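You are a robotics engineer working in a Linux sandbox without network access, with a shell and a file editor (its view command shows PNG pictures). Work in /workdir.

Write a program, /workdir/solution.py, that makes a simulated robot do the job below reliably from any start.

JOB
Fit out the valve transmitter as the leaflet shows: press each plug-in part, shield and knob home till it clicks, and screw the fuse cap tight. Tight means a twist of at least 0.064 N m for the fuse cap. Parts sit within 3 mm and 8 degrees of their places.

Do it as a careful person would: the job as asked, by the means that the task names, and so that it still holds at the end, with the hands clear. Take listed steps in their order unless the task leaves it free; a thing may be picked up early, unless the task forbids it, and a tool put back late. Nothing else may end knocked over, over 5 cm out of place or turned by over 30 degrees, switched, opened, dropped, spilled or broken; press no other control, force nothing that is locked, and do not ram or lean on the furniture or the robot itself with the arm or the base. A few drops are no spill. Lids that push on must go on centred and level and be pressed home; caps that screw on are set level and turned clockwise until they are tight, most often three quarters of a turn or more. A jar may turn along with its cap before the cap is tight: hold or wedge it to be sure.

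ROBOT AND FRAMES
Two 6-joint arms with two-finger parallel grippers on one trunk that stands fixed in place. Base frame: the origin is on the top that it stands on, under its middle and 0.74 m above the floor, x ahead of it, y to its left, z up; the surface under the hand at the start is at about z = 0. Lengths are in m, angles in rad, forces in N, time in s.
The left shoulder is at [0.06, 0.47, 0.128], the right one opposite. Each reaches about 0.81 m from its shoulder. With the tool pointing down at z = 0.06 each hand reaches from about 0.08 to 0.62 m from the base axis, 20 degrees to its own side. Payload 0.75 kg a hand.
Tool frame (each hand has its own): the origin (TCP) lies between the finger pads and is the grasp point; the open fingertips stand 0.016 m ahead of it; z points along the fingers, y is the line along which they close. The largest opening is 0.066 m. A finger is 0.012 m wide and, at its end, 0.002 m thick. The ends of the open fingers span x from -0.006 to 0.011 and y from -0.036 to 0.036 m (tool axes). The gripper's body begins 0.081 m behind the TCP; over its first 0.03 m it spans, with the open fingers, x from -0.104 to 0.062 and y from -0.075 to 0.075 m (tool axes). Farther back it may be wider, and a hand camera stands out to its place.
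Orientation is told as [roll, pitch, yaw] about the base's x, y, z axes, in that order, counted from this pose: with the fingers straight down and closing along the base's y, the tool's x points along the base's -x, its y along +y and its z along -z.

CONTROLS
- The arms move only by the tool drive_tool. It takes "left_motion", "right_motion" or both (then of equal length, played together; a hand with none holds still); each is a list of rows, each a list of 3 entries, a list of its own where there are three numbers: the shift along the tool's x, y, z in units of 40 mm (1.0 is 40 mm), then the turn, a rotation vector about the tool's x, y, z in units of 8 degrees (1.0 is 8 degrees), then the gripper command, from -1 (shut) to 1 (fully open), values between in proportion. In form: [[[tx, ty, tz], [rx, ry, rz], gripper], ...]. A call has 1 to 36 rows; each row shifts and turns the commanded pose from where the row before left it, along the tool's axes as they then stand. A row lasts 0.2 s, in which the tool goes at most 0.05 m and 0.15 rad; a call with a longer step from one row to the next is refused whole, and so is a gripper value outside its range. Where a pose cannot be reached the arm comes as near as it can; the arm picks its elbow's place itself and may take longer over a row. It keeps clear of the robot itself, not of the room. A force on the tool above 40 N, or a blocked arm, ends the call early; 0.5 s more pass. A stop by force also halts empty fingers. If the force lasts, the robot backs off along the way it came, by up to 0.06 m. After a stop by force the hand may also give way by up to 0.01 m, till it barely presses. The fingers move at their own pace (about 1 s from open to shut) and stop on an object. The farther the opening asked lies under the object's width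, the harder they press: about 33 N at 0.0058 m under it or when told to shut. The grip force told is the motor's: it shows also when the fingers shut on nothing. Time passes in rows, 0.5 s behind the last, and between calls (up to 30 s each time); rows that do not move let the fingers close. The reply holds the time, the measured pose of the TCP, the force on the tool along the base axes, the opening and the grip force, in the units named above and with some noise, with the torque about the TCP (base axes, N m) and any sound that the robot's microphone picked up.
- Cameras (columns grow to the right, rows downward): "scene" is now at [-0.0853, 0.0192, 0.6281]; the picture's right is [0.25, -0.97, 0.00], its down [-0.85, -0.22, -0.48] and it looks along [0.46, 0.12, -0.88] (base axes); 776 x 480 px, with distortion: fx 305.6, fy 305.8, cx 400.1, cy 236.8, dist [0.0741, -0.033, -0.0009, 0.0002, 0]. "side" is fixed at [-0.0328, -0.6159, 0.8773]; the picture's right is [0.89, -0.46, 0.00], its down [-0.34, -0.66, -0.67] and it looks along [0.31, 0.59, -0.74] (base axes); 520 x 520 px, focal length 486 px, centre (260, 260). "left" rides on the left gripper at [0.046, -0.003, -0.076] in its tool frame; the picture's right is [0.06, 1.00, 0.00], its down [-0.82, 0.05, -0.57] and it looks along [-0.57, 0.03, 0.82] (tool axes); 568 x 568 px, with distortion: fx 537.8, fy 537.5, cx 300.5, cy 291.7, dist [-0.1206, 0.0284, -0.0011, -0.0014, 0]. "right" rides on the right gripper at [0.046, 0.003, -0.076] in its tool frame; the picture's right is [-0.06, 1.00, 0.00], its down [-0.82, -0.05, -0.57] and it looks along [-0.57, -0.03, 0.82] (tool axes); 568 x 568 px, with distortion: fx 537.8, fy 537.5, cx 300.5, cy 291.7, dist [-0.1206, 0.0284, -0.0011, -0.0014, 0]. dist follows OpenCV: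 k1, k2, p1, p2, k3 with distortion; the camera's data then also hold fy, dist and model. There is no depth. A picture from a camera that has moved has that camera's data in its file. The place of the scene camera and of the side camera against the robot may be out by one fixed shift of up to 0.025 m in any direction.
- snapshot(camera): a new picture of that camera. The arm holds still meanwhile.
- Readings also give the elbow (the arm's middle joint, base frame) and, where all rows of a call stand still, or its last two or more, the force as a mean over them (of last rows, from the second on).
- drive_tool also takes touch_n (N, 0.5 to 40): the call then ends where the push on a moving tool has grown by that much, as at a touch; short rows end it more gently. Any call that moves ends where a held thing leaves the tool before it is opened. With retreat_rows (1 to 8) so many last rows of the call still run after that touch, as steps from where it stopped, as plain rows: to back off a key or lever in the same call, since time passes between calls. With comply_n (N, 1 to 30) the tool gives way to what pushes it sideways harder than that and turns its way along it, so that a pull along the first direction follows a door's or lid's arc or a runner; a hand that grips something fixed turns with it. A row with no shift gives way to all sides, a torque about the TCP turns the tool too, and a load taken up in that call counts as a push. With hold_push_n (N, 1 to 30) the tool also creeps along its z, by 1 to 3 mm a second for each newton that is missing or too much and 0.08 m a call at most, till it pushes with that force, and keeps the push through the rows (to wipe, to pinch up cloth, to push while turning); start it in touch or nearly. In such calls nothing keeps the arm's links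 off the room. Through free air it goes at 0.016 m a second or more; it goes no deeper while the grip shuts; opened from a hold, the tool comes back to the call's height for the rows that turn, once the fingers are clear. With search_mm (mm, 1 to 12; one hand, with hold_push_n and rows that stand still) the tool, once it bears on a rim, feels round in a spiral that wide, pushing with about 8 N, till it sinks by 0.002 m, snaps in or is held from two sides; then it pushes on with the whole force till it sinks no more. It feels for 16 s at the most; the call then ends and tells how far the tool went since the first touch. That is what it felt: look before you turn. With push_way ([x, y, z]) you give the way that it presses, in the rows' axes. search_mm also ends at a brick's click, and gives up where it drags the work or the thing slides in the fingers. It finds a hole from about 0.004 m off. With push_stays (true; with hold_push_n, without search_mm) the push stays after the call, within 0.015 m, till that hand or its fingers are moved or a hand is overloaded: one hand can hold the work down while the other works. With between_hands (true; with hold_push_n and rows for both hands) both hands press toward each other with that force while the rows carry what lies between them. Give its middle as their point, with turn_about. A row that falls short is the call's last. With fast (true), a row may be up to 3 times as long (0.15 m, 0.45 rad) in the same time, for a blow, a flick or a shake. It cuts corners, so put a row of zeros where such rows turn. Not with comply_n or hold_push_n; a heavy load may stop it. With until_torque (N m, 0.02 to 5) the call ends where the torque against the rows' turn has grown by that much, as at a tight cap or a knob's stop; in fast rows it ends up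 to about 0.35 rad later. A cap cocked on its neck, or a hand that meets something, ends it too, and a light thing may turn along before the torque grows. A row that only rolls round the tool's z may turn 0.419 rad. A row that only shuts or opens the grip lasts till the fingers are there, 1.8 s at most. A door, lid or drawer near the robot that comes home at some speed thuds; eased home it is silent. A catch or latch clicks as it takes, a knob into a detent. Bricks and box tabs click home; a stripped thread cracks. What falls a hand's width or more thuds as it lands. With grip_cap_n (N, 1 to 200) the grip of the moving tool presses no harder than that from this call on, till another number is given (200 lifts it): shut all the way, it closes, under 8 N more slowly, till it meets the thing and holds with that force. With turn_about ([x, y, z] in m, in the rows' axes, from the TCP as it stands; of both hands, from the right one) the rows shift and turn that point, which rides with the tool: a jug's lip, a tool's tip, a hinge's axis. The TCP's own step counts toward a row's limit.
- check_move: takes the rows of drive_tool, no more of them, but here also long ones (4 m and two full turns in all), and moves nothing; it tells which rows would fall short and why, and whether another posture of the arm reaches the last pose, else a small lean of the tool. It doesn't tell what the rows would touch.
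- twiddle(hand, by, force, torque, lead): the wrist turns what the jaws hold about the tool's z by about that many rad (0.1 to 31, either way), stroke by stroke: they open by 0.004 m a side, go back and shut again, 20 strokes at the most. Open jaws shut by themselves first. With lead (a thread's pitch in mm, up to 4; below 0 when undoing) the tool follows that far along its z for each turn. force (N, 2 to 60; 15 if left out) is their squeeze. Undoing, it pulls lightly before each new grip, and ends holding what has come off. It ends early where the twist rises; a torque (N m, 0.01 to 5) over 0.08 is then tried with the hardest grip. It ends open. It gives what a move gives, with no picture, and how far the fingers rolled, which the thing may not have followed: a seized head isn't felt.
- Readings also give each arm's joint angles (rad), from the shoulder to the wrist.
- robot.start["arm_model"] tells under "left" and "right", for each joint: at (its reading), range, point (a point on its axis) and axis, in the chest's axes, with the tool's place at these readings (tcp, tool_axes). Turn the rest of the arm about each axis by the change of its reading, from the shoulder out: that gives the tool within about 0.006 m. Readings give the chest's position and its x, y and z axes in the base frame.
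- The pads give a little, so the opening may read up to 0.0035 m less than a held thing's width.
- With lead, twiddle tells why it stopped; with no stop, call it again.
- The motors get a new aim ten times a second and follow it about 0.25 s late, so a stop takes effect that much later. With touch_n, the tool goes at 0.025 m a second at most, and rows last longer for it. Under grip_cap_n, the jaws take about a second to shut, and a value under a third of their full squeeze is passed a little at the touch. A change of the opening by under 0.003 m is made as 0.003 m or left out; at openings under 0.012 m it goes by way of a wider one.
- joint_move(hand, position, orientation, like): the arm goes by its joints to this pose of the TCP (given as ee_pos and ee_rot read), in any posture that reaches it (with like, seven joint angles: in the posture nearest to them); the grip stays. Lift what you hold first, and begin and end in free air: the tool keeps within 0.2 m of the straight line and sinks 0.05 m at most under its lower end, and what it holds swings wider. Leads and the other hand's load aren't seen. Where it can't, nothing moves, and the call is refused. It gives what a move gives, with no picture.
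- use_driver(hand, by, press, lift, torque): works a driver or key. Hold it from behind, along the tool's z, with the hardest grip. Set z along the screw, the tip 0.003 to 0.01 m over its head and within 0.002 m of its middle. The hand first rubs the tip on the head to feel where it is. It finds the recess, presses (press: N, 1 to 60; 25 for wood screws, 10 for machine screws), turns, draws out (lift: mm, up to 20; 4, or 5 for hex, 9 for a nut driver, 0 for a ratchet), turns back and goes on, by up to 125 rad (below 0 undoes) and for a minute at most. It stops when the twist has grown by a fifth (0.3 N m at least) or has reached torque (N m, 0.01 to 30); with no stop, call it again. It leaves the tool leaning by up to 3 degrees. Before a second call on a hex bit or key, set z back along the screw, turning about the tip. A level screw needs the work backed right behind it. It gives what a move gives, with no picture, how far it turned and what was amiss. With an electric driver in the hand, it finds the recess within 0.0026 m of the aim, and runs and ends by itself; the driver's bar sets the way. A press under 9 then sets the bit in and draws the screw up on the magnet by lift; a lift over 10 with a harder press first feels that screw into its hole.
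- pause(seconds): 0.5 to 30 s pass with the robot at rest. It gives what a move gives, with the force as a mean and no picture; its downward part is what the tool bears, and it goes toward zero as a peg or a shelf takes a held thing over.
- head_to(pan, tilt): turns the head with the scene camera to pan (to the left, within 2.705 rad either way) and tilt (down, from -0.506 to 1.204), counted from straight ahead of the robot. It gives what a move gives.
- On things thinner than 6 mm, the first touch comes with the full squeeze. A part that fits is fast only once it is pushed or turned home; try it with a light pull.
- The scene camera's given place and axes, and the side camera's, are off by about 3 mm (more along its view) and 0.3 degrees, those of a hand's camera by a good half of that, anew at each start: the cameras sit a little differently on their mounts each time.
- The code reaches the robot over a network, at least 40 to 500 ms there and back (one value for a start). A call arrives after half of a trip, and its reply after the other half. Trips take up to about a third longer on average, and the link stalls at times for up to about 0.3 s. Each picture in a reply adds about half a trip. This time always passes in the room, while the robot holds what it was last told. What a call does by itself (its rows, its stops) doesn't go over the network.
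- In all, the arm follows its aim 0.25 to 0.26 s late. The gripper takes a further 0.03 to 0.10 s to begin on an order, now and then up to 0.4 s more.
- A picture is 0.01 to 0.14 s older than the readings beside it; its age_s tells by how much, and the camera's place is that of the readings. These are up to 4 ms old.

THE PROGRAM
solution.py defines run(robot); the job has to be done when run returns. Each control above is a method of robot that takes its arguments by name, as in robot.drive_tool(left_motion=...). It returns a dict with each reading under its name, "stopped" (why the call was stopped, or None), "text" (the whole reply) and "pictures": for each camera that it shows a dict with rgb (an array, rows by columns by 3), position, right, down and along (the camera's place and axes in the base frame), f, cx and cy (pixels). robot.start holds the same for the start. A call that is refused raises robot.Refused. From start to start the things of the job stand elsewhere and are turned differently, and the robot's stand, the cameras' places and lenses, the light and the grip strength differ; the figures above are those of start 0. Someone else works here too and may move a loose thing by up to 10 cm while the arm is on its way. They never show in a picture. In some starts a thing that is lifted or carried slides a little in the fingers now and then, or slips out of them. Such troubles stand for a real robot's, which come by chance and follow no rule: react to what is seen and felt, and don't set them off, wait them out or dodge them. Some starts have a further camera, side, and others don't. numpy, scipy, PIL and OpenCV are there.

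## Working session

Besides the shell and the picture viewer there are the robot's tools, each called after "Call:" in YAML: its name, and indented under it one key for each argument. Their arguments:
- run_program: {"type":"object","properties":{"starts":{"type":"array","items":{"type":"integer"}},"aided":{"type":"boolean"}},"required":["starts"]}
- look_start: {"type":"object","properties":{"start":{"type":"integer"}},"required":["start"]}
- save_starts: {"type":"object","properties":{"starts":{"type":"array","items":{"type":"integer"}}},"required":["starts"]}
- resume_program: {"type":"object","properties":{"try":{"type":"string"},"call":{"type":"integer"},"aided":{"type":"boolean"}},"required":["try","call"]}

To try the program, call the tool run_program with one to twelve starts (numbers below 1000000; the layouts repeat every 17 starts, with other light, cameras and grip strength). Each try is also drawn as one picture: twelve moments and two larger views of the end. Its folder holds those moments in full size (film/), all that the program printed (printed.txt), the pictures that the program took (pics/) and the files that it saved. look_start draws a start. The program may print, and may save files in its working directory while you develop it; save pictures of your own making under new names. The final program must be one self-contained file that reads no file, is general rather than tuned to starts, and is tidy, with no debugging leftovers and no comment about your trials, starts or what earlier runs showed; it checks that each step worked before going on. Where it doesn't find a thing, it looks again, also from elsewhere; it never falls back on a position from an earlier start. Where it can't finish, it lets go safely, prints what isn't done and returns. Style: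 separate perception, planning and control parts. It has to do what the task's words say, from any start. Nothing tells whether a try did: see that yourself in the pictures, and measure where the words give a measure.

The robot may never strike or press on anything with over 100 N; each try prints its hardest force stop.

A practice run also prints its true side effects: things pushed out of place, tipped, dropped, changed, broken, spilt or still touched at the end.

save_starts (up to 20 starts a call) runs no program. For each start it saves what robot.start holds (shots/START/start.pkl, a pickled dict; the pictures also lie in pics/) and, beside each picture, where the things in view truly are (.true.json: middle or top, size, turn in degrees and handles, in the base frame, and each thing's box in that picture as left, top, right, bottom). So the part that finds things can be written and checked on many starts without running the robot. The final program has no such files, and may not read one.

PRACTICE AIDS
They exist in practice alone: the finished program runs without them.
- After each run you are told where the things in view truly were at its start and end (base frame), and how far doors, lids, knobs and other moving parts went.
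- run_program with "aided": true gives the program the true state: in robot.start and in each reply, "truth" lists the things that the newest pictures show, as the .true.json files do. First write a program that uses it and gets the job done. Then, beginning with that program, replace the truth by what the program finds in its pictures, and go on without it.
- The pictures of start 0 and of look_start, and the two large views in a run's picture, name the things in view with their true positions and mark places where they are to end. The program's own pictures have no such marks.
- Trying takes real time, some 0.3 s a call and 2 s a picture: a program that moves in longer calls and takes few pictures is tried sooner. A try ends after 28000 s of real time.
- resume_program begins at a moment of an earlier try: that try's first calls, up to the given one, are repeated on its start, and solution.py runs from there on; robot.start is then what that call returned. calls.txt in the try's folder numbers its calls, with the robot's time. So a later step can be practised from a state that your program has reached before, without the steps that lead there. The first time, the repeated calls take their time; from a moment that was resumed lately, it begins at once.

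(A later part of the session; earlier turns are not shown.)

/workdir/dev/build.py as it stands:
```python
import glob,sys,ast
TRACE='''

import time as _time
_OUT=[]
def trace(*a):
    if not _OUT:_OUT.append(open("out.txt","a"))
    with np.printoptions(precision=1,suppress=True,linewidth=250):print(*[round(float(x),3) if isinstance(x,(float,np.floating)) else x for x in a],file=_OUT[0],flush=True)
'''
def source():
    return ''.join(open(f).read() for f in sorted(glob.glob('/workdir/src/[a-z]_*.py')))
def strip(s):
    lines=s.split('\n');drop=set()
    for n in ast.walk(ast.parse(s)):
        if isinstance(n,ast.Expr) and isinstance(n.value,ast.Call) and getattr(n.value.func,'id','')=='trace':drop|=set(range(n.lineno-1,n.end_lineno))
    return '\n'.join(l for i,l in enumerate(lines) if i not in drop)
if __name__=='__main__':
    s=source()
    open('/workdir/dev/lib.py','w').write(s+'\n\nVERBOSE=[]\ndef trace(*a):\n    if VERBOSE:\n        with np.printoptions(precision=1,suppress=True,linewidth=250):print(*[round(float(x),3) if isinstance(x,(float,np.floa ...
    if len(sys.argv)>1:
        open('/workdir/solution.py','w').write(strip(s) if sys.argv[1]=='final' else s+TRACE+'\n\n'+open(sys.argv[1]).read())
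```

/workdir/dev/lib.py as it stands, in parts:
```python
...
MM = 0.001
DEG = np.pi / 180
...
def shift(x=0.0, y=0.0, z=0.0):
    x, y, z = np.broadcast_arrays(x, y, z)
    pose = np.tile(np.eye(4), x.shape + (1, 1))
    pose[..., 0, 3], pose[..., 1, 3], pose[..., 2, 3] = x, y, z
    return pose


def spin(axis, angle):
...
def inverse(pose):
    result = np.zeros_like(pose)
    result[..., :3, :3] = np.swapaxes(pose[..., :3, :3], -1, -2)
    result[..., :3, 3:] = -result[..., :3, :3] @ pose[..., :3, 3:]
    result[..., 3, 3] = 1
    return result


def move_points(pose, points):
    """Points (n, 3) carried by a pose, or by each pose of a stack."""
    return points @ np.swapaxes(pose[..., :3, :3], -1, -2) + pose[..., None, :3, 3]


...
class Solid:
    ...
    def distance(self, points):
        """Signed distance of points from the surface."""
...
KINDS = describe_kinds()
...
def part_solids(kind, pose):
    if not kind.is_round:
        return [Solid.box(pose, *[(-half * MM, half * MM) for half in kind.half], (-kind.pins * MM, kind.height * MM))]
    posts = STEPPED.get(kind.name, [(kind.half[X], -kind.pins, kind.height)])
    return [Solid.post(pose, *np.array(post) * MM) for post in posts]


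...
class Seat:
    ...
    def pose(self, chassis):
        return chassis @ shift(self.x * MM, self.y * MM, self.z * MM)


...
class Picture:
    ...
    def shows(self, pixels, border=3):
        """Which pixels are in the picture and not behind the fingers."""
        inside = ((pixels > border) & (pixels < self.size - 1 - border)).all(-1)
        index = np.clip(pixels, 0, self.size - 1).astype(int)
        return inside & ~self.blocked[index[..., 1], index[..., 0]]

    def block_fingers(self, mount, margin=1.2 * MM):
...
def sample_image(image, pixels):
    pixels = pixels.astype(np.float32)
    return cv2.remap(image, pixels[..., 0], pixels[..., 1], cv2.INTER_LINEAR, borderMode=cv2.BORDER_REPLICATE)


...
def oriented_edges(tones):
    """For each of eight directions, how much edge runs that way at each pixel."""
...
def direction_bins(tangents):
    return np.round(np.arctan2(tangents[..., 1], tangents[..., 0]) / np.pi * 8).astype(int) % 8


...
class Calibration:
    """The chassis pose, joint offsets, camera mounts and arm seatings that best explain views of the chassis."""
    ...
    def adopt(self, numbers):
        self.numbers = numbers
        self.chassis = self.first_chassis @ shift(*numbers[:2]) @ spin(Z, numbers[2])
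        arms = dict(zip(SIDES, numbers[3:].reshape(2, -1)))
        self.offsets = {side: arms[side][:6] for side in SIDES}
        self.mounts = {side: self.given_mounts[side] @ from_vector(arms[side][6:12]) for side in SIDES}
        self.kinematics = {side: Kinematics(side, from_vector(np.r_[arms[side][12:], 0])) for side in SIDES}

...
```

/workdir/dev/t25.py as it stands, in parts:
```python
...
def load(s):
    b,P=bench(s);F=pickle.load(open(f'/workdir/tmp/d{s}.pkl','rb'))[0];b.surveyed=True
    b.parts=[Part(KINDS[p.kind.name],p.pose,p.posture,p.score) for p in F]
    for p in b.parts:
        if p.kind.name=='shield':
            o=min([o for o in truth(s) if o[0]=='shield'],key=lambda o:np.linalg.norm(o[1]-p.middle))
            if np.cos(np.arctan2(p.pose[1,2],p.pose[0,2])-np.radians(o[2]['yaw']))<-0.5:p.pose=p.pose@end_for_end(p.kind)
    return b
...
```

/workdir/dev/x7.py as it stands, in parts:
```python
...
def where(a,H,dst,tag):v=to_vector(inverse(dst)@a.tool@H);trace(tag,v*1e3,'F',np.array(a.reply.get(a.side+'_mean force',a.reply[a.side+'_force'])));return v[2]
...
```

```bash
cd /workdir && rm -f dev/resume.txt && cat dev/v.py dev/data.py | head -90; cat > dev/pics.py <<'E'
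import pickle,glob,sys,json,numpy as np,cv2
sys.path.insert(0,'/workdir/dev')
import lib
def records(run):
    f=open('/workdir/runs/%s/pics.pkl'%run,'rb');out=[]
    while True:
        try:out.append(pickle.load(f))
        except EOFError:break
    return out
def picture(run,m):
    p=object.__new__(lib.Picture)
    p.rgb=cv2.imread('/workdir/runs/%s/pics/%03d_%s.png'%(run,m['n'],m['side']))[...,::-1].copy()
    p.side,p.read_q,p.opening,p.pose,p.lens,p.distortion,p.table,p.n=m['side'],m['read_q'],m['opening'],m['pose'],m['lens'],m['dist'],m['table'],m['n']
    p.size=np.array(p.rgb.shape[1::-1]);p._tones=None;p.blocked=np.zeros(p.rgb.shape[:2],bool)
    p.mount=mount(run,m['side']);p.block_fingers(p.mount)
    return p
_M={}
def state(run):
    if run not in _M:
        d=pickle.load(open(sorted(glob.glob('/workdir/runs/%s/state*.pkl'%run))[0],'rb'))
        c=lib.Calibration(d['mounts'],d['first']);c.adopt(d['numbers']);_M[run]=(c,d)
    return _M[run]
def mount(run,side):return state(run)[0].mounts[side]
def sheet(ims,cols,path='/workdir/tmp/a.png'):
    h=max(i.shape[0] for i in ims);w=max(i.shape[1] for i in ims);rows=-(-len(ims)//cols)
    S=np.zeros((rows*h,cols*w,3),'u1')
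    for k,i in enumerate(ims):S[k//cols*h:k//cols*h+i.shape[0],k%cols*w:k%cols*w+i.shape[1]]=i
    cv2.imwrite(path,S[...,::-1])
def bright(p):return (255*(p.rgb/255)**0.7).astype('u1')
E
python - <<'E'
import sys;sys.path.insert(0,'dev')
import pics,glob,os
for r in sorted(glob.glob('runs/02[3-6]*/pics.pkl')):
    r=r.split('/')[1];R=pics.records(r)
    print(r,len(R),' '.join('%d%s:%s'%(m['n'],t[0],str(k)[:2]) for m,t,W,k,T in R if t in('ref','held')))
E
```

```text
import sys,glob,cv2
from mont import *
# v.py RUN COLS SCALE pattern|number ...
r=sys.argv[1];d=sorted(glob.glob('/workdir/runs/%s*'%r.replace('/','_start')))[0]
F=[f for p in sys.argv[4:] for f in sorted(glob.glob(d+'/o%04d_*.jpg'%int(p)) if p.isdigit() else glob.glob(d+'/'+p+'.png')+glob.glob(d+'/'+p+'.jpg'))]
mont([cv2.imread(f)[...,::-1] for f in F],int(sys.argv[2]),scale=float(sys.argv[3]),labels=[f.split('/')[-1][:-4] for f in F])
import pickle,glob,os
from lib import *
def folder(run):return glob.glob(f'/workdir/runs/{run:03d}_*')[0] if isinstance(run,int) else f'/workdir/runs/{run[0]:03d}_start{run[1]}'
def log(run):return pickle.load(open(folder(run)+'/log.pkl','rb'))
def rp(r,s):return make_pose(Rotation.from_euler('xyz',r[s+'_ee_rot']).as_matrix(),r[s+'_ee_pos'])@FINGERS_DOWN
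def pictures(run):
    out=[]
    for n,k,r in log(run):
        if 'time' in r:last=r
        if n=='snapshot':
            s=k['camera']
            p=Picture(r['pictures'][s],s,NOMINAL[s].joints(rp(last,s)),last[s+'_opening']) if s in SIDES else Picture(r['pictures'][s])
            p.truth=r.get('truth');out.append(p)
    return out
def show(p,sc=1):return cv2.resize((255*(p.rgb/255)**0.7).astype('u1'),None,fx=sc,fy=sc,interpolation=cv2.INTER_CUBIC if sc>=1 else cv2.INTER_AREA)
def overlay(p,outline,pose,sc=1,im=None,col=(0,255,0),screens=()):
    if im is None:im=show(p,sc)
    for u in edge_samples(p,outline,pose,screens)[1]:cv2.circle(im,tuple(np.round(((u+0.5)*sc-0.5)*16).astype(int)),11,col,-1,cv2.LINE_AA,4)
    return im
def calibrated(run):
    L=log(run);P=pictures(run);st=L[0][2]
    cal=Calibration({s:inverse(rp(st,s))@camera_pose(st['pictures'][s]) for s in SIDES},find_chassis(P[0]))
    cal.n=cal.learn([p for p in P if p.side]);return cal,P
def tune(build,G,views,widths=(4,4,3,3,2,2,1.5,1.5,1,1,1),spread=(4e-4,)*3+(1.5e-3,)*3,step=0.01,pw=0.02):
    """views: (picture,pose) ; build(G)->(outline,extra pose). numeric fit of G with per-view camera slack"""
    G=dict(G);keys=list(G)
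    for w in widths:
        O,E=build(G);Od=[build({**G,k:G[k]+step}) for k in keys];A=np.eye(len(keys))*pw;b=np.zeros(len(keys));ag=[]
        for p,W in views:
            m=EdgeMatch(p,O,W@E,w)
            if m.count<10:continue
            pts,px,t=edge_samples(p,O,W@E);n=np.c_[-t[:,1],t[:,0]];J=[]
            for O2,E2 in Od:
                p2=edge_samples(p,O2,W@E2)[1];d=np.linalg.norm(px[:,None]-p2,axis=2);i=d.argmin(1)
                J.append(np.where(d.min(1)<0.2,((p2[i]-px)*n).sum(1)/step,0))
            Jc=m.jacobian@adjoint(inverse(inverse(p.pose)@W@E));m.jacobian=np.c_[np.array(J).T,Jc];k=len(keys);x=np.zeros(k+6)
            Pi=np.diag(np.r_[np.zeros(k),np.array(spread)**-2.])
            for _ in range(3):
                M,v,a=m.equations(x);M=M+Pi;x[k:]=np.linalg.solve(M[k:,k:],v[k:])
            K=M[:k,k:]@np.linalg.inv(M[k:,k:]);A+=M[:k,:k]-K@M[k:,:k];b+=v[:k]-K@v[k:];ag.append(a)
        for k,x in zip(keys,np.linalg.solve(A,b)):G[k]+=x
    return {k:round(float(v),2) for k,v in G.items()},np.mean(ag)Traceback (most recent call last):
  File "<stdin>", line 5, in <module>
  File "<stdin>", line 5, in <genexpr>
ValueError: not enough values to unpack (expected 5, got 4)
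```

```bash
cd /workdir && python - <<'E'
import sys;sys.path.insert(0,'dev')
import pics,glob,os
for r in sorted(glob.glob('runs/02[3-6]*/pics.pkl')):
    r=r.split('/')[1];R=pics.records(r)
    print(r,len(R),len(R[0]),' '.join('%d%s:%s'%(x[0]['n'],x[1][0],str(x[3])[:2]) for x in R if x[1] in('ref','held')))
E
```

```text
023_start1 71 4 129h:co 131h:co 133h:co 154h:co 176h:co 210h:ou 212h:ou 243h:ou 245h:ou 264h:ou 266h:ou 293h:co 295h:co 318h:co 320h:co 342h:sm 368h:sm 393h:sm 395h:sm 399h:sm 403h:sm 407h:sm 409h:sm 411h:sm 433h:sm 435h:sm 437h:sm 463h:sm 465h:sm 467h:sm 502h:sm 504h:sm 506h:sm 555h:sm 557h:sm 601h:sm 603h:sm 605h:sm 607h:sm 643h:sm 645h:sm 712h:sm 735h:sm 737h:sm 739h:sm 764h:sm 786h:sm 809h:sm 827h:sm 863h:sm 865h:sm
023_start7 61 4 124h:co 126h:co 128h:co 155h:ou 158h:ou 206h:ou 208h:ou 210h:ou 229h:ou 231h:ou 261h:co 263h:co 282h:co 284h:co 290h:co 296h:co 302h:co 329h:co 331h:co 333h:co 352h:sm 355h:sm 357h:sm 378h:sm 400h:sm 402h:sm 404h:sm 430h:sm 432h:sm 455h:sm 457h:sm 490h:sm 527h:sm 529h:sm 558h:sm 560h:sm 596h:sm 632h:sm 692h:sm 695h:sm 724h:sm 726h:sm
024_start2 144 5 127r:co 129h:co 131h:co 156r:ou 158h:ou 160h:ou 186r:ou 188h:ou 190h:ou 217r:co 219h:co 221h:co 240r:co 242h:co 244h:co 262r:sm 264h:sm 266h:sm 283r:sm 285h:sm 287h:sm 307h:sm 328h:sm 350h:sm 373h:sm 375h:sm 395h:sm 417h:sm 419h:sm 441h:sm 461h:sm 480h:sm 499h:sm 501h:sm 524r:sm 526h:sm 529h:sm 555r:sm 557h:sm 559h:sm 575r:sm 577h:sm 579h:sm 604r:sm 606h:sm 608h:sm 624r:sm 626h:sm 628h:sm 667r:sh 669h:sh 671h:sh 696h:sh 698h:sh 722h:sh 748h:sh 750h:sh 774h:sh 803h:sh 805h:sh 834h:sh 836h:sh 855h:sh 876r:sh 878h:sh 881h:sh 906h:sh 908h:sh 927r:sh 929h:sh 931h:sh 960h:sh 962h:sh 990h:sh 992h:sh 1028h:sh 1030h:sh 1050r:sh 1052h:sh 1054h:sh 1082h:sh 1084h:sh 1111h:sh 1113h:sh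 1165r:sh 1167h:sh 1169h:sh 1175h:sh 1181h:sh 1183h:sh 1189h:sh 1195h:sh 1201h:sh 1207h:sh 1213h:sh 1219h:sh 1225h:sh 1229h:sh 1252r:sh 1254h:sh
024_start7 89 5 123r:co 125h:co 127h:co 151r:ou 153h:ou 156h:ou 182r:ou 184h:ou 186h:ou 205r:ou 230r:ou 232h:ou 234h:ou 261r:co 263h:co 265h:co 285r:co 287h:co 289h:co 311r:sm 313h:sm 316h:sm 345r:sm 347h:sm 350h:sm 379r:sm 381h:sm 383h:sm 424r:sh 426h:sh 428h:sh 459r:sh 461h:sh 463h:sh 494r:sh 496h:sh 498h:sh 500h:sh 536r:re 538h:re 540h:re
025_start2 4 5 657r:sh 659h:sh 661h:sh
026_start2 6 5 657r:sh 659h:sh 661h:sh 682h:sh
```

```bash
cd /workdir && python - <<'E'
import sys;sys.path.insert(0,'dev')
import pics,cv2
ims=[]
for r,ns in (('024_start7',(123,127,151,156,261,265,311,316,424,428,536,540)),('024_start2',(127,131,217,221,555,559)),):
    R={x[0]['n']:x for x in pics.records(r)}
    for n in ns:
        im=cv2.resize(pics.bright(pics.picture(r,R[n][0]))[60:568,80:520],None,fx=0.6,fy=0.6,interpolation=cv2.INTER_AREA);cv2.putText(im,str(n),(3,14),0,0.5,(255,255,0),1);ims.append(im)
pics.sheet(ims,6)
E
```

```text
[ WARN:0@0.317] global loadsave.cpp:275 findDecoder imread_('/workdir/runs/024_start7/pics/127_left.png'): can't open/read file: check file path/integrity
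Traceback (most recent call last):
  File "<stdin>", line 7, in <module>
  File "/workdir/dev/pics.py", line 12, in picture
    p.rgb=cv2.imread('/workdir/runs/%s/pics/%03d_%s.png'%(run,m['n'],m['side']))[...,::-1].copy()
          ~~~~~~~~~~~~~~~~~~~~~~~~~~~~~~~~~~~~~~~~~~~~~~~~~~~~~~~~~~~~~~~~~~~~~~^^^^^^^^^^
TypeError: 'NoneType' object is not subscriptable
```

View /workdir/tmp/a.png

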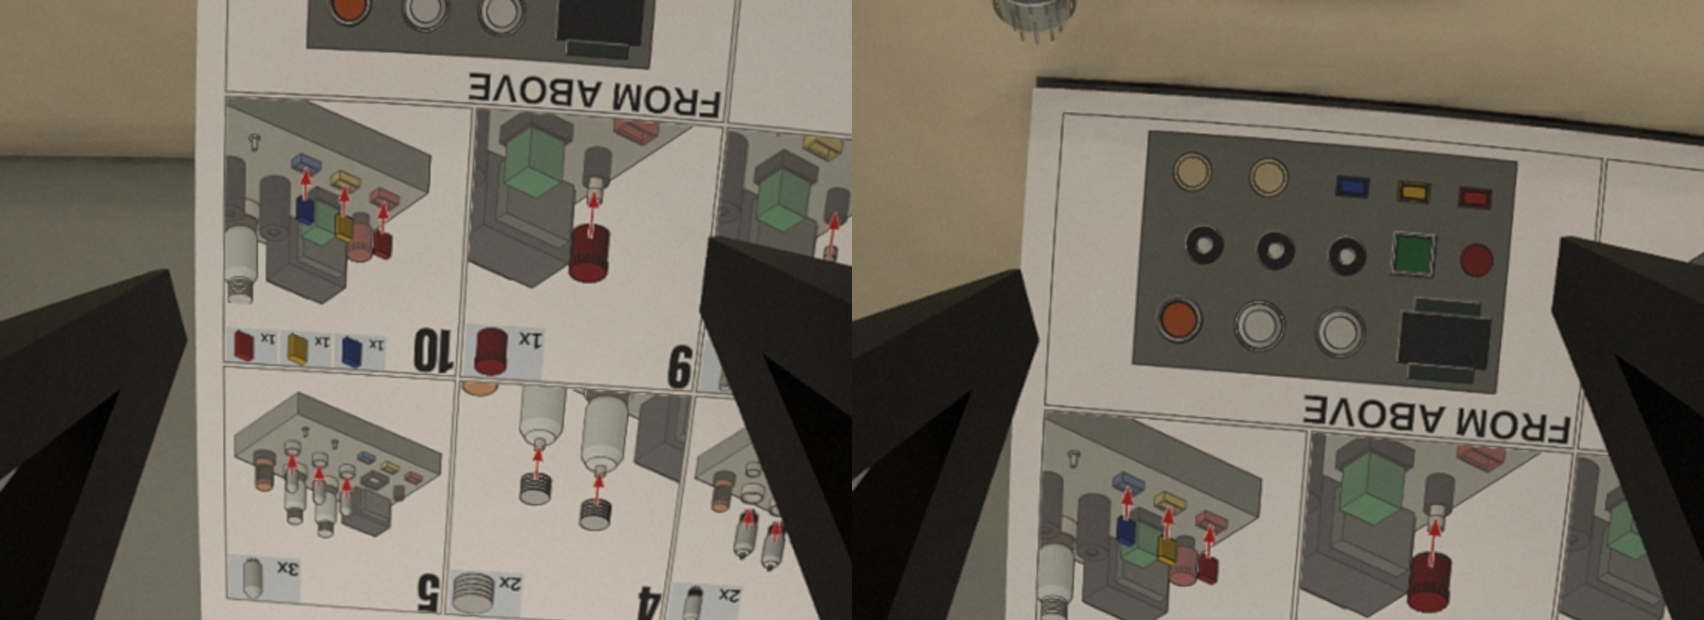

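```bash
cd /workdir && ls runs/024_start7/pics | grep png | tr '\n' ' '; echo; ls runs/024_start2/pics | grep -c png; ls runs/024_start2/pics | grep png | tail -30| tr '\n' ' '; du -sh runs; df -h . | tail -1
```

```text
000_left.png 000_right.png 000_scene.png 000_side.png 008_scene.png 011_left.png 014_left.png 017_left.png 020_left.png 022_left.png 026_left.png 029_left.png 032_left.png 035_left.png 040_right.png 043_right.png 046_right.png 048_right.png 052_right.png 054_right.png 057_right.png 061_right.png 064_right.png 067_right.png 069_right.png 071_right.png 074_right.png 076_right.png 079_right.png 081_right.png 083_right.png 086_right.png 088_right.png 090_right.png 093_right.png 095_right.png 097_right.png 100_right.png 102_right.png 104_right.png 108_left.png 110_left.png 112_left.png 114_left.png 117_left.png 119_left.png 121_left.png 123_left.png 126_left.png 128_left.png 130_left.png 133_left.png 136_left.png 139_left.png 141_left.png 143_left.png 146_left.png 154_left.png 156_left.png 159_left.png 173_left.png 176_right.png 185_right.png 187_right.png 191_right.png 205_right.png 210_left.png 218_left.png 220_left.png 223_left.png 229_left.png 232_left.png 234_left.png 243_left.png 250_left.png 252_left.png 255_left.png 257_left.png 259_left.png 261_left.png 270_left.png 272_left.png 274_left.png 290_left.png 294_left.png 302_left.png 305_left.png 307_left.png 316_left.png 319_left.png 328_left.png 330_left.png 332_left.png 341_left.png 346_right.png 355_right.png 357_right.png 360_right.png 376_right.png 380_right.png 391_right.png 393_right.png 396_right.png 414_right.png 418_right.png 426_right.png 428_right.png 430_right.png 447_right.png 450_right.png 452_right.png 454_right.png 457_right.png 459_right.png 461_right.png 463_right.png 473_right.png 475_right.png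 477_right.png 499_right.png 502_right.png 510_right.png 512_right.png 514_right.png 537_right.png 540_right.png 546_right.png 548_right.png 550_right.png 552_right.png 578_right.png 582_left.png 589_left.png 591_left.png 593_left.png 607_left.png 610_left.png 619_left.png 622_left.png 624_left.png 626_left.png 628_left.png 631_left.png 642_left.png 651_left.png 660_left.png 671_left.png 673_left.png 675_left.png 677_left.png 679_left.png 682_left.png 691_left.png 704_left.png 713_left.png 722_left.png 725_left.png 727_left.png 731_left.png 733_left.png 736_left.png 747_left.png 
205
706_right.png 708_right.png 710_right.png 712_right.png 720_right.png 723_right.png 725_right.png 750_right.png 752_right.png 777_right.png 803_right.png 805_right.png 830_right.png 859_right.png 861_right.png 891_right.png 893_right.png 912_right.png 922_right.png 925_right.png 934_right.png 936_right.png 939_right.png 965_right.png 967_right.png 973_right.png 976_right.png 986_right.png 988_right.png 990_right.png 2.1G	runs
/dev/vda        252G  6.3G   75G   8% /
```

```bash
cd /workdir && cat runs/024_start7/pics/126_left.json | tr -d ' \n' | head -c 600; echo; sed -n 100,130p runs/024_start7/calls.txt | cut -c1-90; tail -2 runs/024_start7/calls.txt | cut -c1-90; grep -c snapshot runs/024_start7/calls.txt; ls runs/024_start7/pics | grep -c png
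```

```text
{"position":[0.5654,0.1274,0.3186],"right":[-0.0575,-0.9455,-0.3204],"down":[-0.9983,0.0498,0.0322],"along":[-0.0145,0.3218,-0.9467],"f":537.8,"cx":300.5,"cy":291.7,"fy":537.5,"dist":[-0.1206,0.0284,-0.0011,-0.0014,0],"model":"radial","age_s":0.023}
100 253.6 s snapshot
101 258.3 s drive_tool
102 258.5 s snapshot
103 264.3 s drive_tool
104 264.4 s snapshot
105 272.5 s drive_tool
106 277.6 s drive_tool
107 277.7 s snapshot
108 280.5 s drive_tool
109 280.7 s snapshot
110 287.5 s drive_tool
111 287.7 s snapshot
112 292.2 s drive_tool
113 292.5 s snapshot
114 326.2 s drive_tool
115 326.4 s snapshot
116 328.0 s drive_tool
117 329.7 s drive_tool
118 331.2 s drive_tool
119 333.0 s drive_tool
120 334.9 s drive_tool
121 336.7 s drive_tool
122 338.0 s drive_tool
123 338.2 s snapshot
124 340.6 s drive_tool
125 340.7 s snapshot
126 347.0 s drive_tool
127 347.2 s snapshot
128 349.8 s drive_tool
129 351.7 s drive_tool
130 353.3 s drive_tool
696 1473.4 s drive_tool
697 1478.0 s drive_tool
158
162
```

```bash
cd /workdir && python - <<'E'
import re
s=open('dev/pics.py').read()
s=s.replace("def picture(run,m):","""_F={}
def files(run):
    if run not in _F:
        d='/workdir/runs/%s/'%run
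        calls=[int(l.split()[0]) for l in open(d+'calls.txt') if 'snapshot' in l]
        F=sorted((f for f in glob.glob(d+'pics/*.png') if '/000_' not in f),key=lambda f:int(f.split('/')[-1].split('_')[0]))
        _F[run]=dict(zip(calls,F))
    return _F[run]
def picture(run,m):
    if m['n'] not in files(run):return None""").replace("'/workdir/runs/%s/pics/%03d_%s.png'%(run,m['n'],m['side'])","files(run)[m['n']]")
open('dev/pics.py','w').write(s)
E
python - <<'E'
import sys;sys.path.insert(0,'dev')
import pics,cv2
ims=[]
for r,ns in (('024_start7',(123,127,151,156,261,265,311,316,424,428,536,540)),('024_start2',(127,131,217,221,555,559)),):
    R={x[0]['n']:x for x in pics.records(r)}
    for n in ns:
        im=cv2.resize(pics.bright(pics.picture(r,R[n][0]))[60:568,80:520],None,fx=0.6,fy=0.6,interpolation=cv2.INTER_AREA);cv2.putText(im,str(n),(3,14),0,0.5,(255,255,0),1);ims.append(im)
pics.sheet(ims,6);print(max(pics.files('024_start2')))
E
```

```text
1254
```

View /workdir/tmp/a.png

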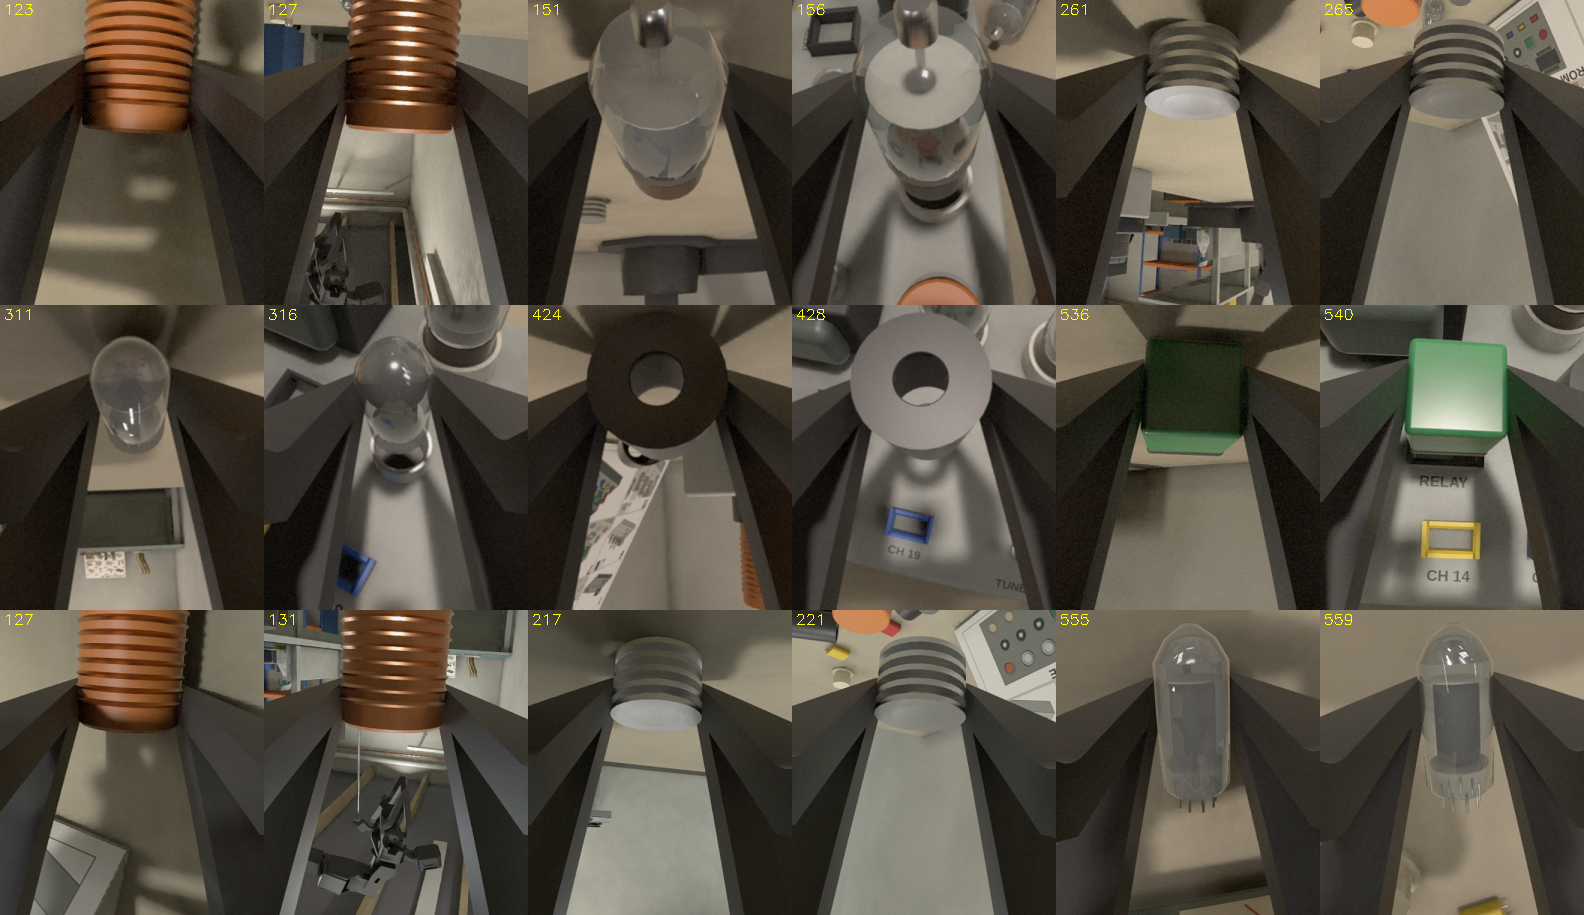

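```bash
cd /workdir && cat > dev/t29.py <<'E'
import sys;sys.path.insert(0,'/workdir/dev')
from lib import *
import pics,time,lib
def edge_points(picture):
    """Pixels on clear edges, and the edges' directions."""
    tones=picture.tones
    gx, gy = cv2.Sobel(tones, -1, 1, 0) / 8, cv2.Sobel(tones, -1, 0, 1) / 8
    xx, xy, yy = (cv2.blur(p.sum(2),(3,3)) for p in (gx * gx, gx * gy, gy * gy))
    angle=0.5*np.arctan2(2*xy,xx-yy)
    strength=np.sqrt(np.hypot(xx-yy,2*xy))
    v,u=np.nonzero(strength>TH);px=np.c_[u,v].astype(float);n=np.c_[np.cos(angle[v,u]),np.sin(angle[v,u])]
    around=sample_image(strength,np.stack([px+n,px-n],0)) if len(px)<32000 else np.concatenate([sample_image(strength,np.stack([px[i:i+30000]+n[i:i+30000],px[i:i+30000]-n[i:i+30000]],0)) for i in range(0,len(px),30000)],1)
    keep=(strength[v,u]>=around.max(0))&picture.shows(px)
    return px[keep],np.c_[-n[:,1],n[:,0]][keep],strength[v,u][keep]
TH=2.0
class Imprint:
    def __init__(s,picture,kind,pose):
        px,t,st=edge_points(picture)
        rays=cv2.undistortPoints(px[:,None],picture.lens,picture.distortion)[:,0];rays=np.c_[rays,np.ones(len(rays))]
        view=inverse(picture.pose)@pose;solids=part_solids(kind,view)
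        depth=np.full(len(rays),0.02);best=np.full(len(rays),1.0);at=depth.copy()
        for _ in range(30):
            d=np.min([so.distance(rays*depth[:,None]) for so in solids],0)
            at=np.where(d<best,depth,at);best=np.minimum(best,d);depth=depth+np.clip(d,0,0.02)/1.2
        keep=np.flatnonzero(best<0.0007)
        # one per cell
        cell=(px[keep]//6).astype(int)@(1,1000)*8+direction_bins(t[keep]);o=np.argsort(-st[keep]);keep=keep[o[np.unique(cell[o],return_index=True)[1]]]
        s.points=move_points(inverse(view),rays[keep]*at[keep,None]);s.bins=direction_bins(t[keep]);s.w=st[keep]/(st[keep]+4);s.px=px[keep]
        s.w=s.w/np.sqrt(np.bincount(s.bins,s.w,8)[s.bins]+5);s.w/=s.w.sum()
def maps_of(picture):
    tones=cv2.undistort(picture.tones,picture.lens,picture.distortion);blocked=cv2.undistort(picture.blocked.astype('u1'),picture.lens,picture.distortion)>0
    m=oriented_edges(cv2.resize(tones,None,fx=.5,fy=.5,interpolation=cv2.INTER_AREA))
    m=np.array([a-cv2.GaussianBlur(a,(0,0),4) for a in m]);m[:,blocked[::2,::2]]=0;m[:,[0,-1]]=0;m[:,:,[0,-1]]=0
    return m
def scores(im,picture,pose,plane,steps,turns):
    m=maps_of(picture);H=m.shape[1];flat=m.ravel();into=inverse(picture.pose)
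    slides=(np.stack(np.meshgrid(steps,steps,indexing='ij'),-1).reshape(-1,2)@(into@plane)[:3,:2].T).astype('f4');out=[]
    f=np.float32(picture.lens[0,0]/2);c=(picture.lens[:2,2]/2+0.25).astype('f4')
    for turn in turns:
        p=move_points(into@plane@spin(Z,turn)@inverse(plane)@pose,im.points).astype('f4')
        k=f/(p[:,2]+slides[:,2:]);u=np.clip((p[:,0]+slides[:,:1])*k+c[0],0,H-1).astype('i4');v=np.clip((p[:,1]+slides[:,1:2])*k+c[1],0,H-1).astype('i4')
        out.append(flat[(im.bins*H+v)*H+u]@im.w)
    return np.array(out).reshape(len(turns),len(steps),len(steps))
if __name__=='__main__':
  steps=np.arange(-10,10.1,0.5)*MM;turns=np.arange(-12,12.1,1.5)*DEG
  for r in sys.argv[1:]:
    im=None;last=None
    for m,tag,W,k,*T in pics.records(r):
        if tag not in('ref','held'):
            if tag=='pre':im=None
            continue
        p=pics.picture(r,m)
        if p is None:continue
        tool=p.pose@inverse(p.mount)
        if tag=='ref' or im is None:
            im=Imprint(p,KINDS[k] if k in KINDS else None,W[0]);held=inverse(tool)@W[0];cnt=0
            continue
        cnt+=1
        if cnt>2:continue
        plane=tool@shift(z=0.007)@spin(X,np.pi/2);t0=time.time()
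        S=scores(im,p,tool@held,plane,steps,turns)*100
        G=np.stack(np.meshgrid(turns/DEG,steps/MM,steps/MM,indexing='ij'),-1)
        i=np.unravel_index(S.argmax(),S.shape);d=G-G[i];far=np.hypot(d[...,1],d[...,2])+0.2*abs(d[...,0])>3
        j=np.unravel_index(np.where(far,S,-9).argmax(),S.shape)
        print(m['n'],k[:8],len(im.points),'zero %.1f best %.1f'%(S[8,20,20],S[i]),G[i],'rival %.2f'%(S[j]/S[i]),G[j],'%.1fs'%(time.time()-t0))
E
export OMP_NUM_THREADS=1 OPENBLAS_NUM_THREADS=1; python dev/build.py; python dev/t29.py 024_start7 024_start2
```

```text
125 coil 1900 zero 15.3 best 15.3 [0. 0. 0.] rival 0.84 [-3.  -0.5  2.5] 0.9s
127 coil 1900 zero 8.3 best 8.5 [-1.5  0.   0.5] rival 0.78 [-1.5 -3.  -1.5] 0.8s
153 output v 1542 zero 13.8 best 13.8 [0. 0. 0.] rival 0.60 [-1.5  1.5 -3. ] 0.6s
156 output v 1542 zero 10.6 best 10.6 [0. 0. 0.] rival 0.59 [ 1.5 -1.5  2.5] 0.6s
184 output v 4857 zero 6.7 best 6.7 [0. 0. 0.] rival 0.70 [-3.   2.  -1.5] 2.2s
186 output v 4857 zero 5.5 best 5.5 [0. 0. 0.] rival 0.75 [ 3.  -2.   1.5] 2.0s
232 output v 2253 zero 8.2 best 8.2 [0. 0. 0.] rival 0.63 [ 4.5 -1.  -2. ] 0.8s
234 output v 2253 zero 5.2 best 5.2 [0. 0. 0.] rival 0.77 [-3.  0.  5.] 0.8s
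263 cooler 981 zero 13.5 best 13.5 [0. 0. 0.] rival 0.89 [-3.  -0.5  2.5] 0.3s
265 cooler 981 zero 2.9 best 10.2 [0.  0.5 0. ] rival 0.87 [ 3.   1.  -2.5] 0.3s
287 cooler 845 zero 13.7 best 13.7 [0. 0. 0.] rival 0.81 [-1.5 -1.   4. ] 0.3s
289 cooler 845 zero 10.8 best 10.8 [0. 0. 0.] rival 0.81 [-3. -1.  5.] 0.3s
313 small va 1278 zero 9.4 best 9.4 [0. 0. 0.] rival 0.93 [ 1.5 -2.5  4. ] 0.5s
316 small va 1278 zero 2.7 best 3.2 [ 9.  -1.5 -0.5] rival 0.99 [ 7.5  0.5 -3.5] 0.5s
347 small va 1197 zero 8.9 best 8.9 [0. 0. 0.] rival 0.85 [ 1.5 -1.5  2.5] 0.4s
350 small va 1197 zero 1.8 best 3.6 [ 9. -1.  0.] rival 0.91 [12.  -3.   2.5] 0.4s
381 small va 1444 zero 8.5 best 8.5 [0. 0. 0.] rival 0.86 [ 6.   0.5 -2. ] 0.5s
383 small va 1444 zero 3.9 best 4.0 [-3.   0.   0.5] rival 0.85 [ 1.5  1.  -1.5] 0.6s
426 shield 2004 zero 7.1 best 7.2 [ 1.5 -0.5  0. ] rival 0.82 [ 6.  -1.  -2.5] 0.7s
428 shield 2004 zero 5.7 best 5.9 [ 3.  -0.5 -1. ] rival 0.92 [-3.  1.  0.] 0.8s
461 shield 1695 zero 6.2 best 6.2 [0. 0. 0.] rival 0.96 [-7.5 -3.5  2. ] 0.6s
463 shield 1695 zero 5.3 best 5.3 [-10.5  -3.   10. ] rival 1.00 [-10.5  -1.    6.5] 0.6s
496 shield 3670 zero 0.1 best 0.6 [ 0.  -2.5 -2. ] rival 0.99 [-4.5 -1.5  0.5] 1.5s
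498 shield 3670 zero 0.2 best 0.9 [-7.5 -2.   2. ] rival 0.96 [-3.  -1.  -0.5] 1.4s
538 relay 2227 zero 2.9 best 3.0 [ 0.   0.5 -0.5] rival 0.90 [-12.   -2.5   6. ] 0.8s
540 relay 2227 zero 2.0 best 2.4 [1.5 0.  1. ] rival 0.96 [-12.   -3.5  10. ] 0.8s
129 coil 1483 zero 17.7 best 17.7 [0. 0. 0.] rival 0.76 [-3.  -0.5  2.5] 0.5s
131 coil 1483 zero 11.4 best 11.4 [0. 0. 0.] rival 0.87 [-3.  -0.5  2.5] 0.6s
158 output v 1708 zero 14.2 best 14.2 [0. 0. 0.] rival 0.73 [-1.5  1.5 -2.5] 0.7s
160 output v 1708 zero 10.4 best 10.4 [0. 0. 0.] rival 0.66 [ 1.5 -1.5  2.5] 0.7s
188 output v 1172 zero 12.9 best 12.9 [0. 0. 0.] rival 0.70 [ 6.  -0.5 -2. ] 0.5s
190 output v 1172 zero 9.5 best 9.5 [0. 0. 0.] rival 0.65 [ 1.5 -2.   2.5] 0.5s
219 cooler 659 zero 16.5 best 16.5 [0. 0. 0.] rival 0.88 [-3.  -0.5  2.5] 0.2s
221 cooler 659 zero 14.0 best 15.2 [-1.5  0.   1. ] rival 0.96 [ 1.5  0.5 -1.5] 0.2s
242 cooler 636 zero 18.5 best 18.5 [0. 0. 0.] rival 0.71 [-3.  -0.5  2.5] 0.2s
244 cooler 636 zero 13.1 best 13.7 [0.  0.  0.5] rival 0.80 [-3. -1.  4.] 0.2s
264 small va 1407 zero 12.1 best 12.1 [0. 0. 0.] rival 0.74 [ 3.  -1.5  2. ] 0.5s
266 small va 1407 zero 5.4 best 5.4 [0. 0. 0.] rival 0.88 [ 3.  -1.5  2.5] 0.5s
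285 small va 1166 zero 12.1 best 12.1 [0. 0. 0.] rival 0.89 [ 4.5  1.  -2.5] 0.4s
287 small va 1166 zero 7.3 best 7.3 [0. 0. 0.] rival 0.93 [ 4.5  1.  -2.5] 0.4s
526 small va 1205 zero 11.2 best 11.2 [0. 0. 0.] rival 0.80 [ 6.   0.5 -2. ] 0.4s
529 small va 1205 zero 7.7 best 7.7 [1.5 0.  0. ] rival 0.79 [-7.5  0.   1.5] 0.4s
557 small va 1170 zero 11.0 best 11.0 [0. 0. 0.] rival 0.89 [ 6.  -1.5  2. ] 0.4s
559 small va 1170 zero 6.1 best 6.1 [0. 0. 0.] rival 0.99 [ 3.  -1.5  2. ] 0.5s
577 small va 1027 zero 11.5 best 11.6 [ 0.   0.5 -1. ] rival 0.86 [ 1.5 -2.   3. ] 0.4s
579 small va 1027 zero 3.7 best 3.8 [ 0.  -0.5  1. ] rival 0.91 [ 1.5 -2.5  3.5] 0.3s
606 small va 1311 zero 11.3 best 11.3 [0. 0. 0.] rival 0.71 [ 1.5 -1.5  2.5] 0.4s
608 small va 1311 zero 8.9 best 8.9 [0. 0. 0.] rival 0.73 [ 1.5 -1.5  2.5] 0.5s
626 small va 1173 zero 11.4 best 11.4 [0. 0. 0.] rival 0.93 [ 1.5 -2.   3. ] 0.4s
628 small va 1173 zero 4.4 best 4.4 [0. 0. 0.] rival 0.84 [ 1.5 -1.5  2.5] 0.4s
669 shield 771 zero 17.3 best 17.3 [0. 0. 0.] rival 0.76 [ 6.   0.5 -2. ] 0.3s
671 shield 771 zero 10.4 best 11.4 [3. 0. 0.] rival 0.88 [ 9.  1. -3.] 0.3s
878 shield 2599 zero 5.2 best 5.2 [0. 0. 0.] rival 0.86 [ 3.  -2.   1.5] 1.1s
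881 shield 2599 zero 3.3 best 3.4 [ 3.  -0.5  0.5] rival 0.90 [ 3.  -3.   2.5] 1.1s
929 shield 1205 zero 9.9 best 9.9 [0. 0. 0.] rival 0.85 [ 0. -2.  3.] 0.4s
931 shield 1205 zero 8.4 best 8.7 [ 0.  -1.5  2.5] rival 0.92 [ 1.5 -3.5  5.5] 0.4s
1052 shield 1288 zero 8.4 best 8.4 [0. 0. 0.] rival 0.86 [ 0. -2.  3.] 0.4s
1054 shield 1288 zero 6.9 best 7.0 [ 0. -1.  2.] rival 0.93 [ 0.   1.  -1.5] 0.5s
1167 shield 1498 zero 6.7 best 6.9 [-1.5 -0.5  1.5] rival 0.97 [ 3.  0. -1.] 0.5s
1169 shield 1498 zero 3.6 best 4.5 [-3.   0.   1.5] rival 0.94 [ 0. -2.  4.] 0.5s
1254 shield 1157 zero 10.3 best 10.3 [0. 0. 0.] rival 0.86 [ 0. -2.  3.] 0.4s
```

```bash
cd /workdir && grep -A1 -E "TRUE #(265|313|316|347|350|383|496|498|500) " runs/024_start7/out.txt | cut -c1-150 | grep -v '^--'; python - <<'E'
import sys;sys.path.insert(0,'dev')
import pics,cv2
ims=[]
for r,ns in (('024_start7',(311,316,345,350,494,498)),):
    R={x[0]['n']:x for x in pics.records(r)}
    for n in ns:
        im=cv2.resize(pics.bright(pics.picture(r,R[n][0]))[60:400,170:430],None,fx=1,fy=1,interpolation=cv2.INTER_AREA);cv2.putText(im,str(n),(3,14),0,0.5,(255,255,0),1);ims.append(im)
pics.sheet(ims,6)
E
```

```text
   TRUE #265 [ 0.7 -0.1 -0.1] (0, -48.0) 0.322 down [0.6 0.  0.8]
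   in hand 0.393 [-0.2  0.  -0.3  2.2 -1.2  0. ] 24.5
   TRUE #313 [-0.2 -0.7 -0.2] (90, 1.0) 90.377 down [ 0.6 -0.   0.8]
   in hand 0.367 [ 1.1  0.   0.8  0.8 -9.9 -0. ] 19.4
   TRUE #316 [-1.3  1.  -0.9] (1, -139.0) 0.184 down [-0.8  0.   0.6]
   in hand 0.358 [ 0.1  0.   0.  -0.   4.   0. ] 19.4
   TRUE #347 [-0.7  1.   0.2] (90, 113.0) 90.73 down [ 0.4 -0.   0.9]
   in hand 0.39 [ 1.  -0.  -0.1 -0.5 -5.2  0. ] 19.4
   TRUE #350 [1.5 0.1 0.9] (3, -137.0) 0.142 down [-0.9  0.   0.4]
   in hand 0.439 [-0.9  0.1  0.2  3.2 17.  -0. ] 19.4
   TRUE #383 [ 1.9  0.3 -0.8] (1, -85.0) 0.432 down [0.9 0.  0.3]
   in hand 0.45 [-0.  -0.1 -0.2  1.7 -1.6 -0. ] 19.6
   TRUE #496 [ 1.2  0.  -0.3] (90, 49.0) 90.502 down [-0.  0.  1.]
   in hand 0.162 [-0.9 -0.4 -0.5 -2.4  5.6 -0. ] 27.9
   TRUE #498 [ 6.9 -1.  -4.3] (0, -90.0) 0.069 down [ 1.  0. -0.]
   SLID
   TRUE #500 [-0.2  0.3  0.7] (0, -105.0) 0.167 down [ 1.  0. -0.]
   in hand 0.337 [0.  0.  0.7 0.1 0.1 0. ] 28.1
```

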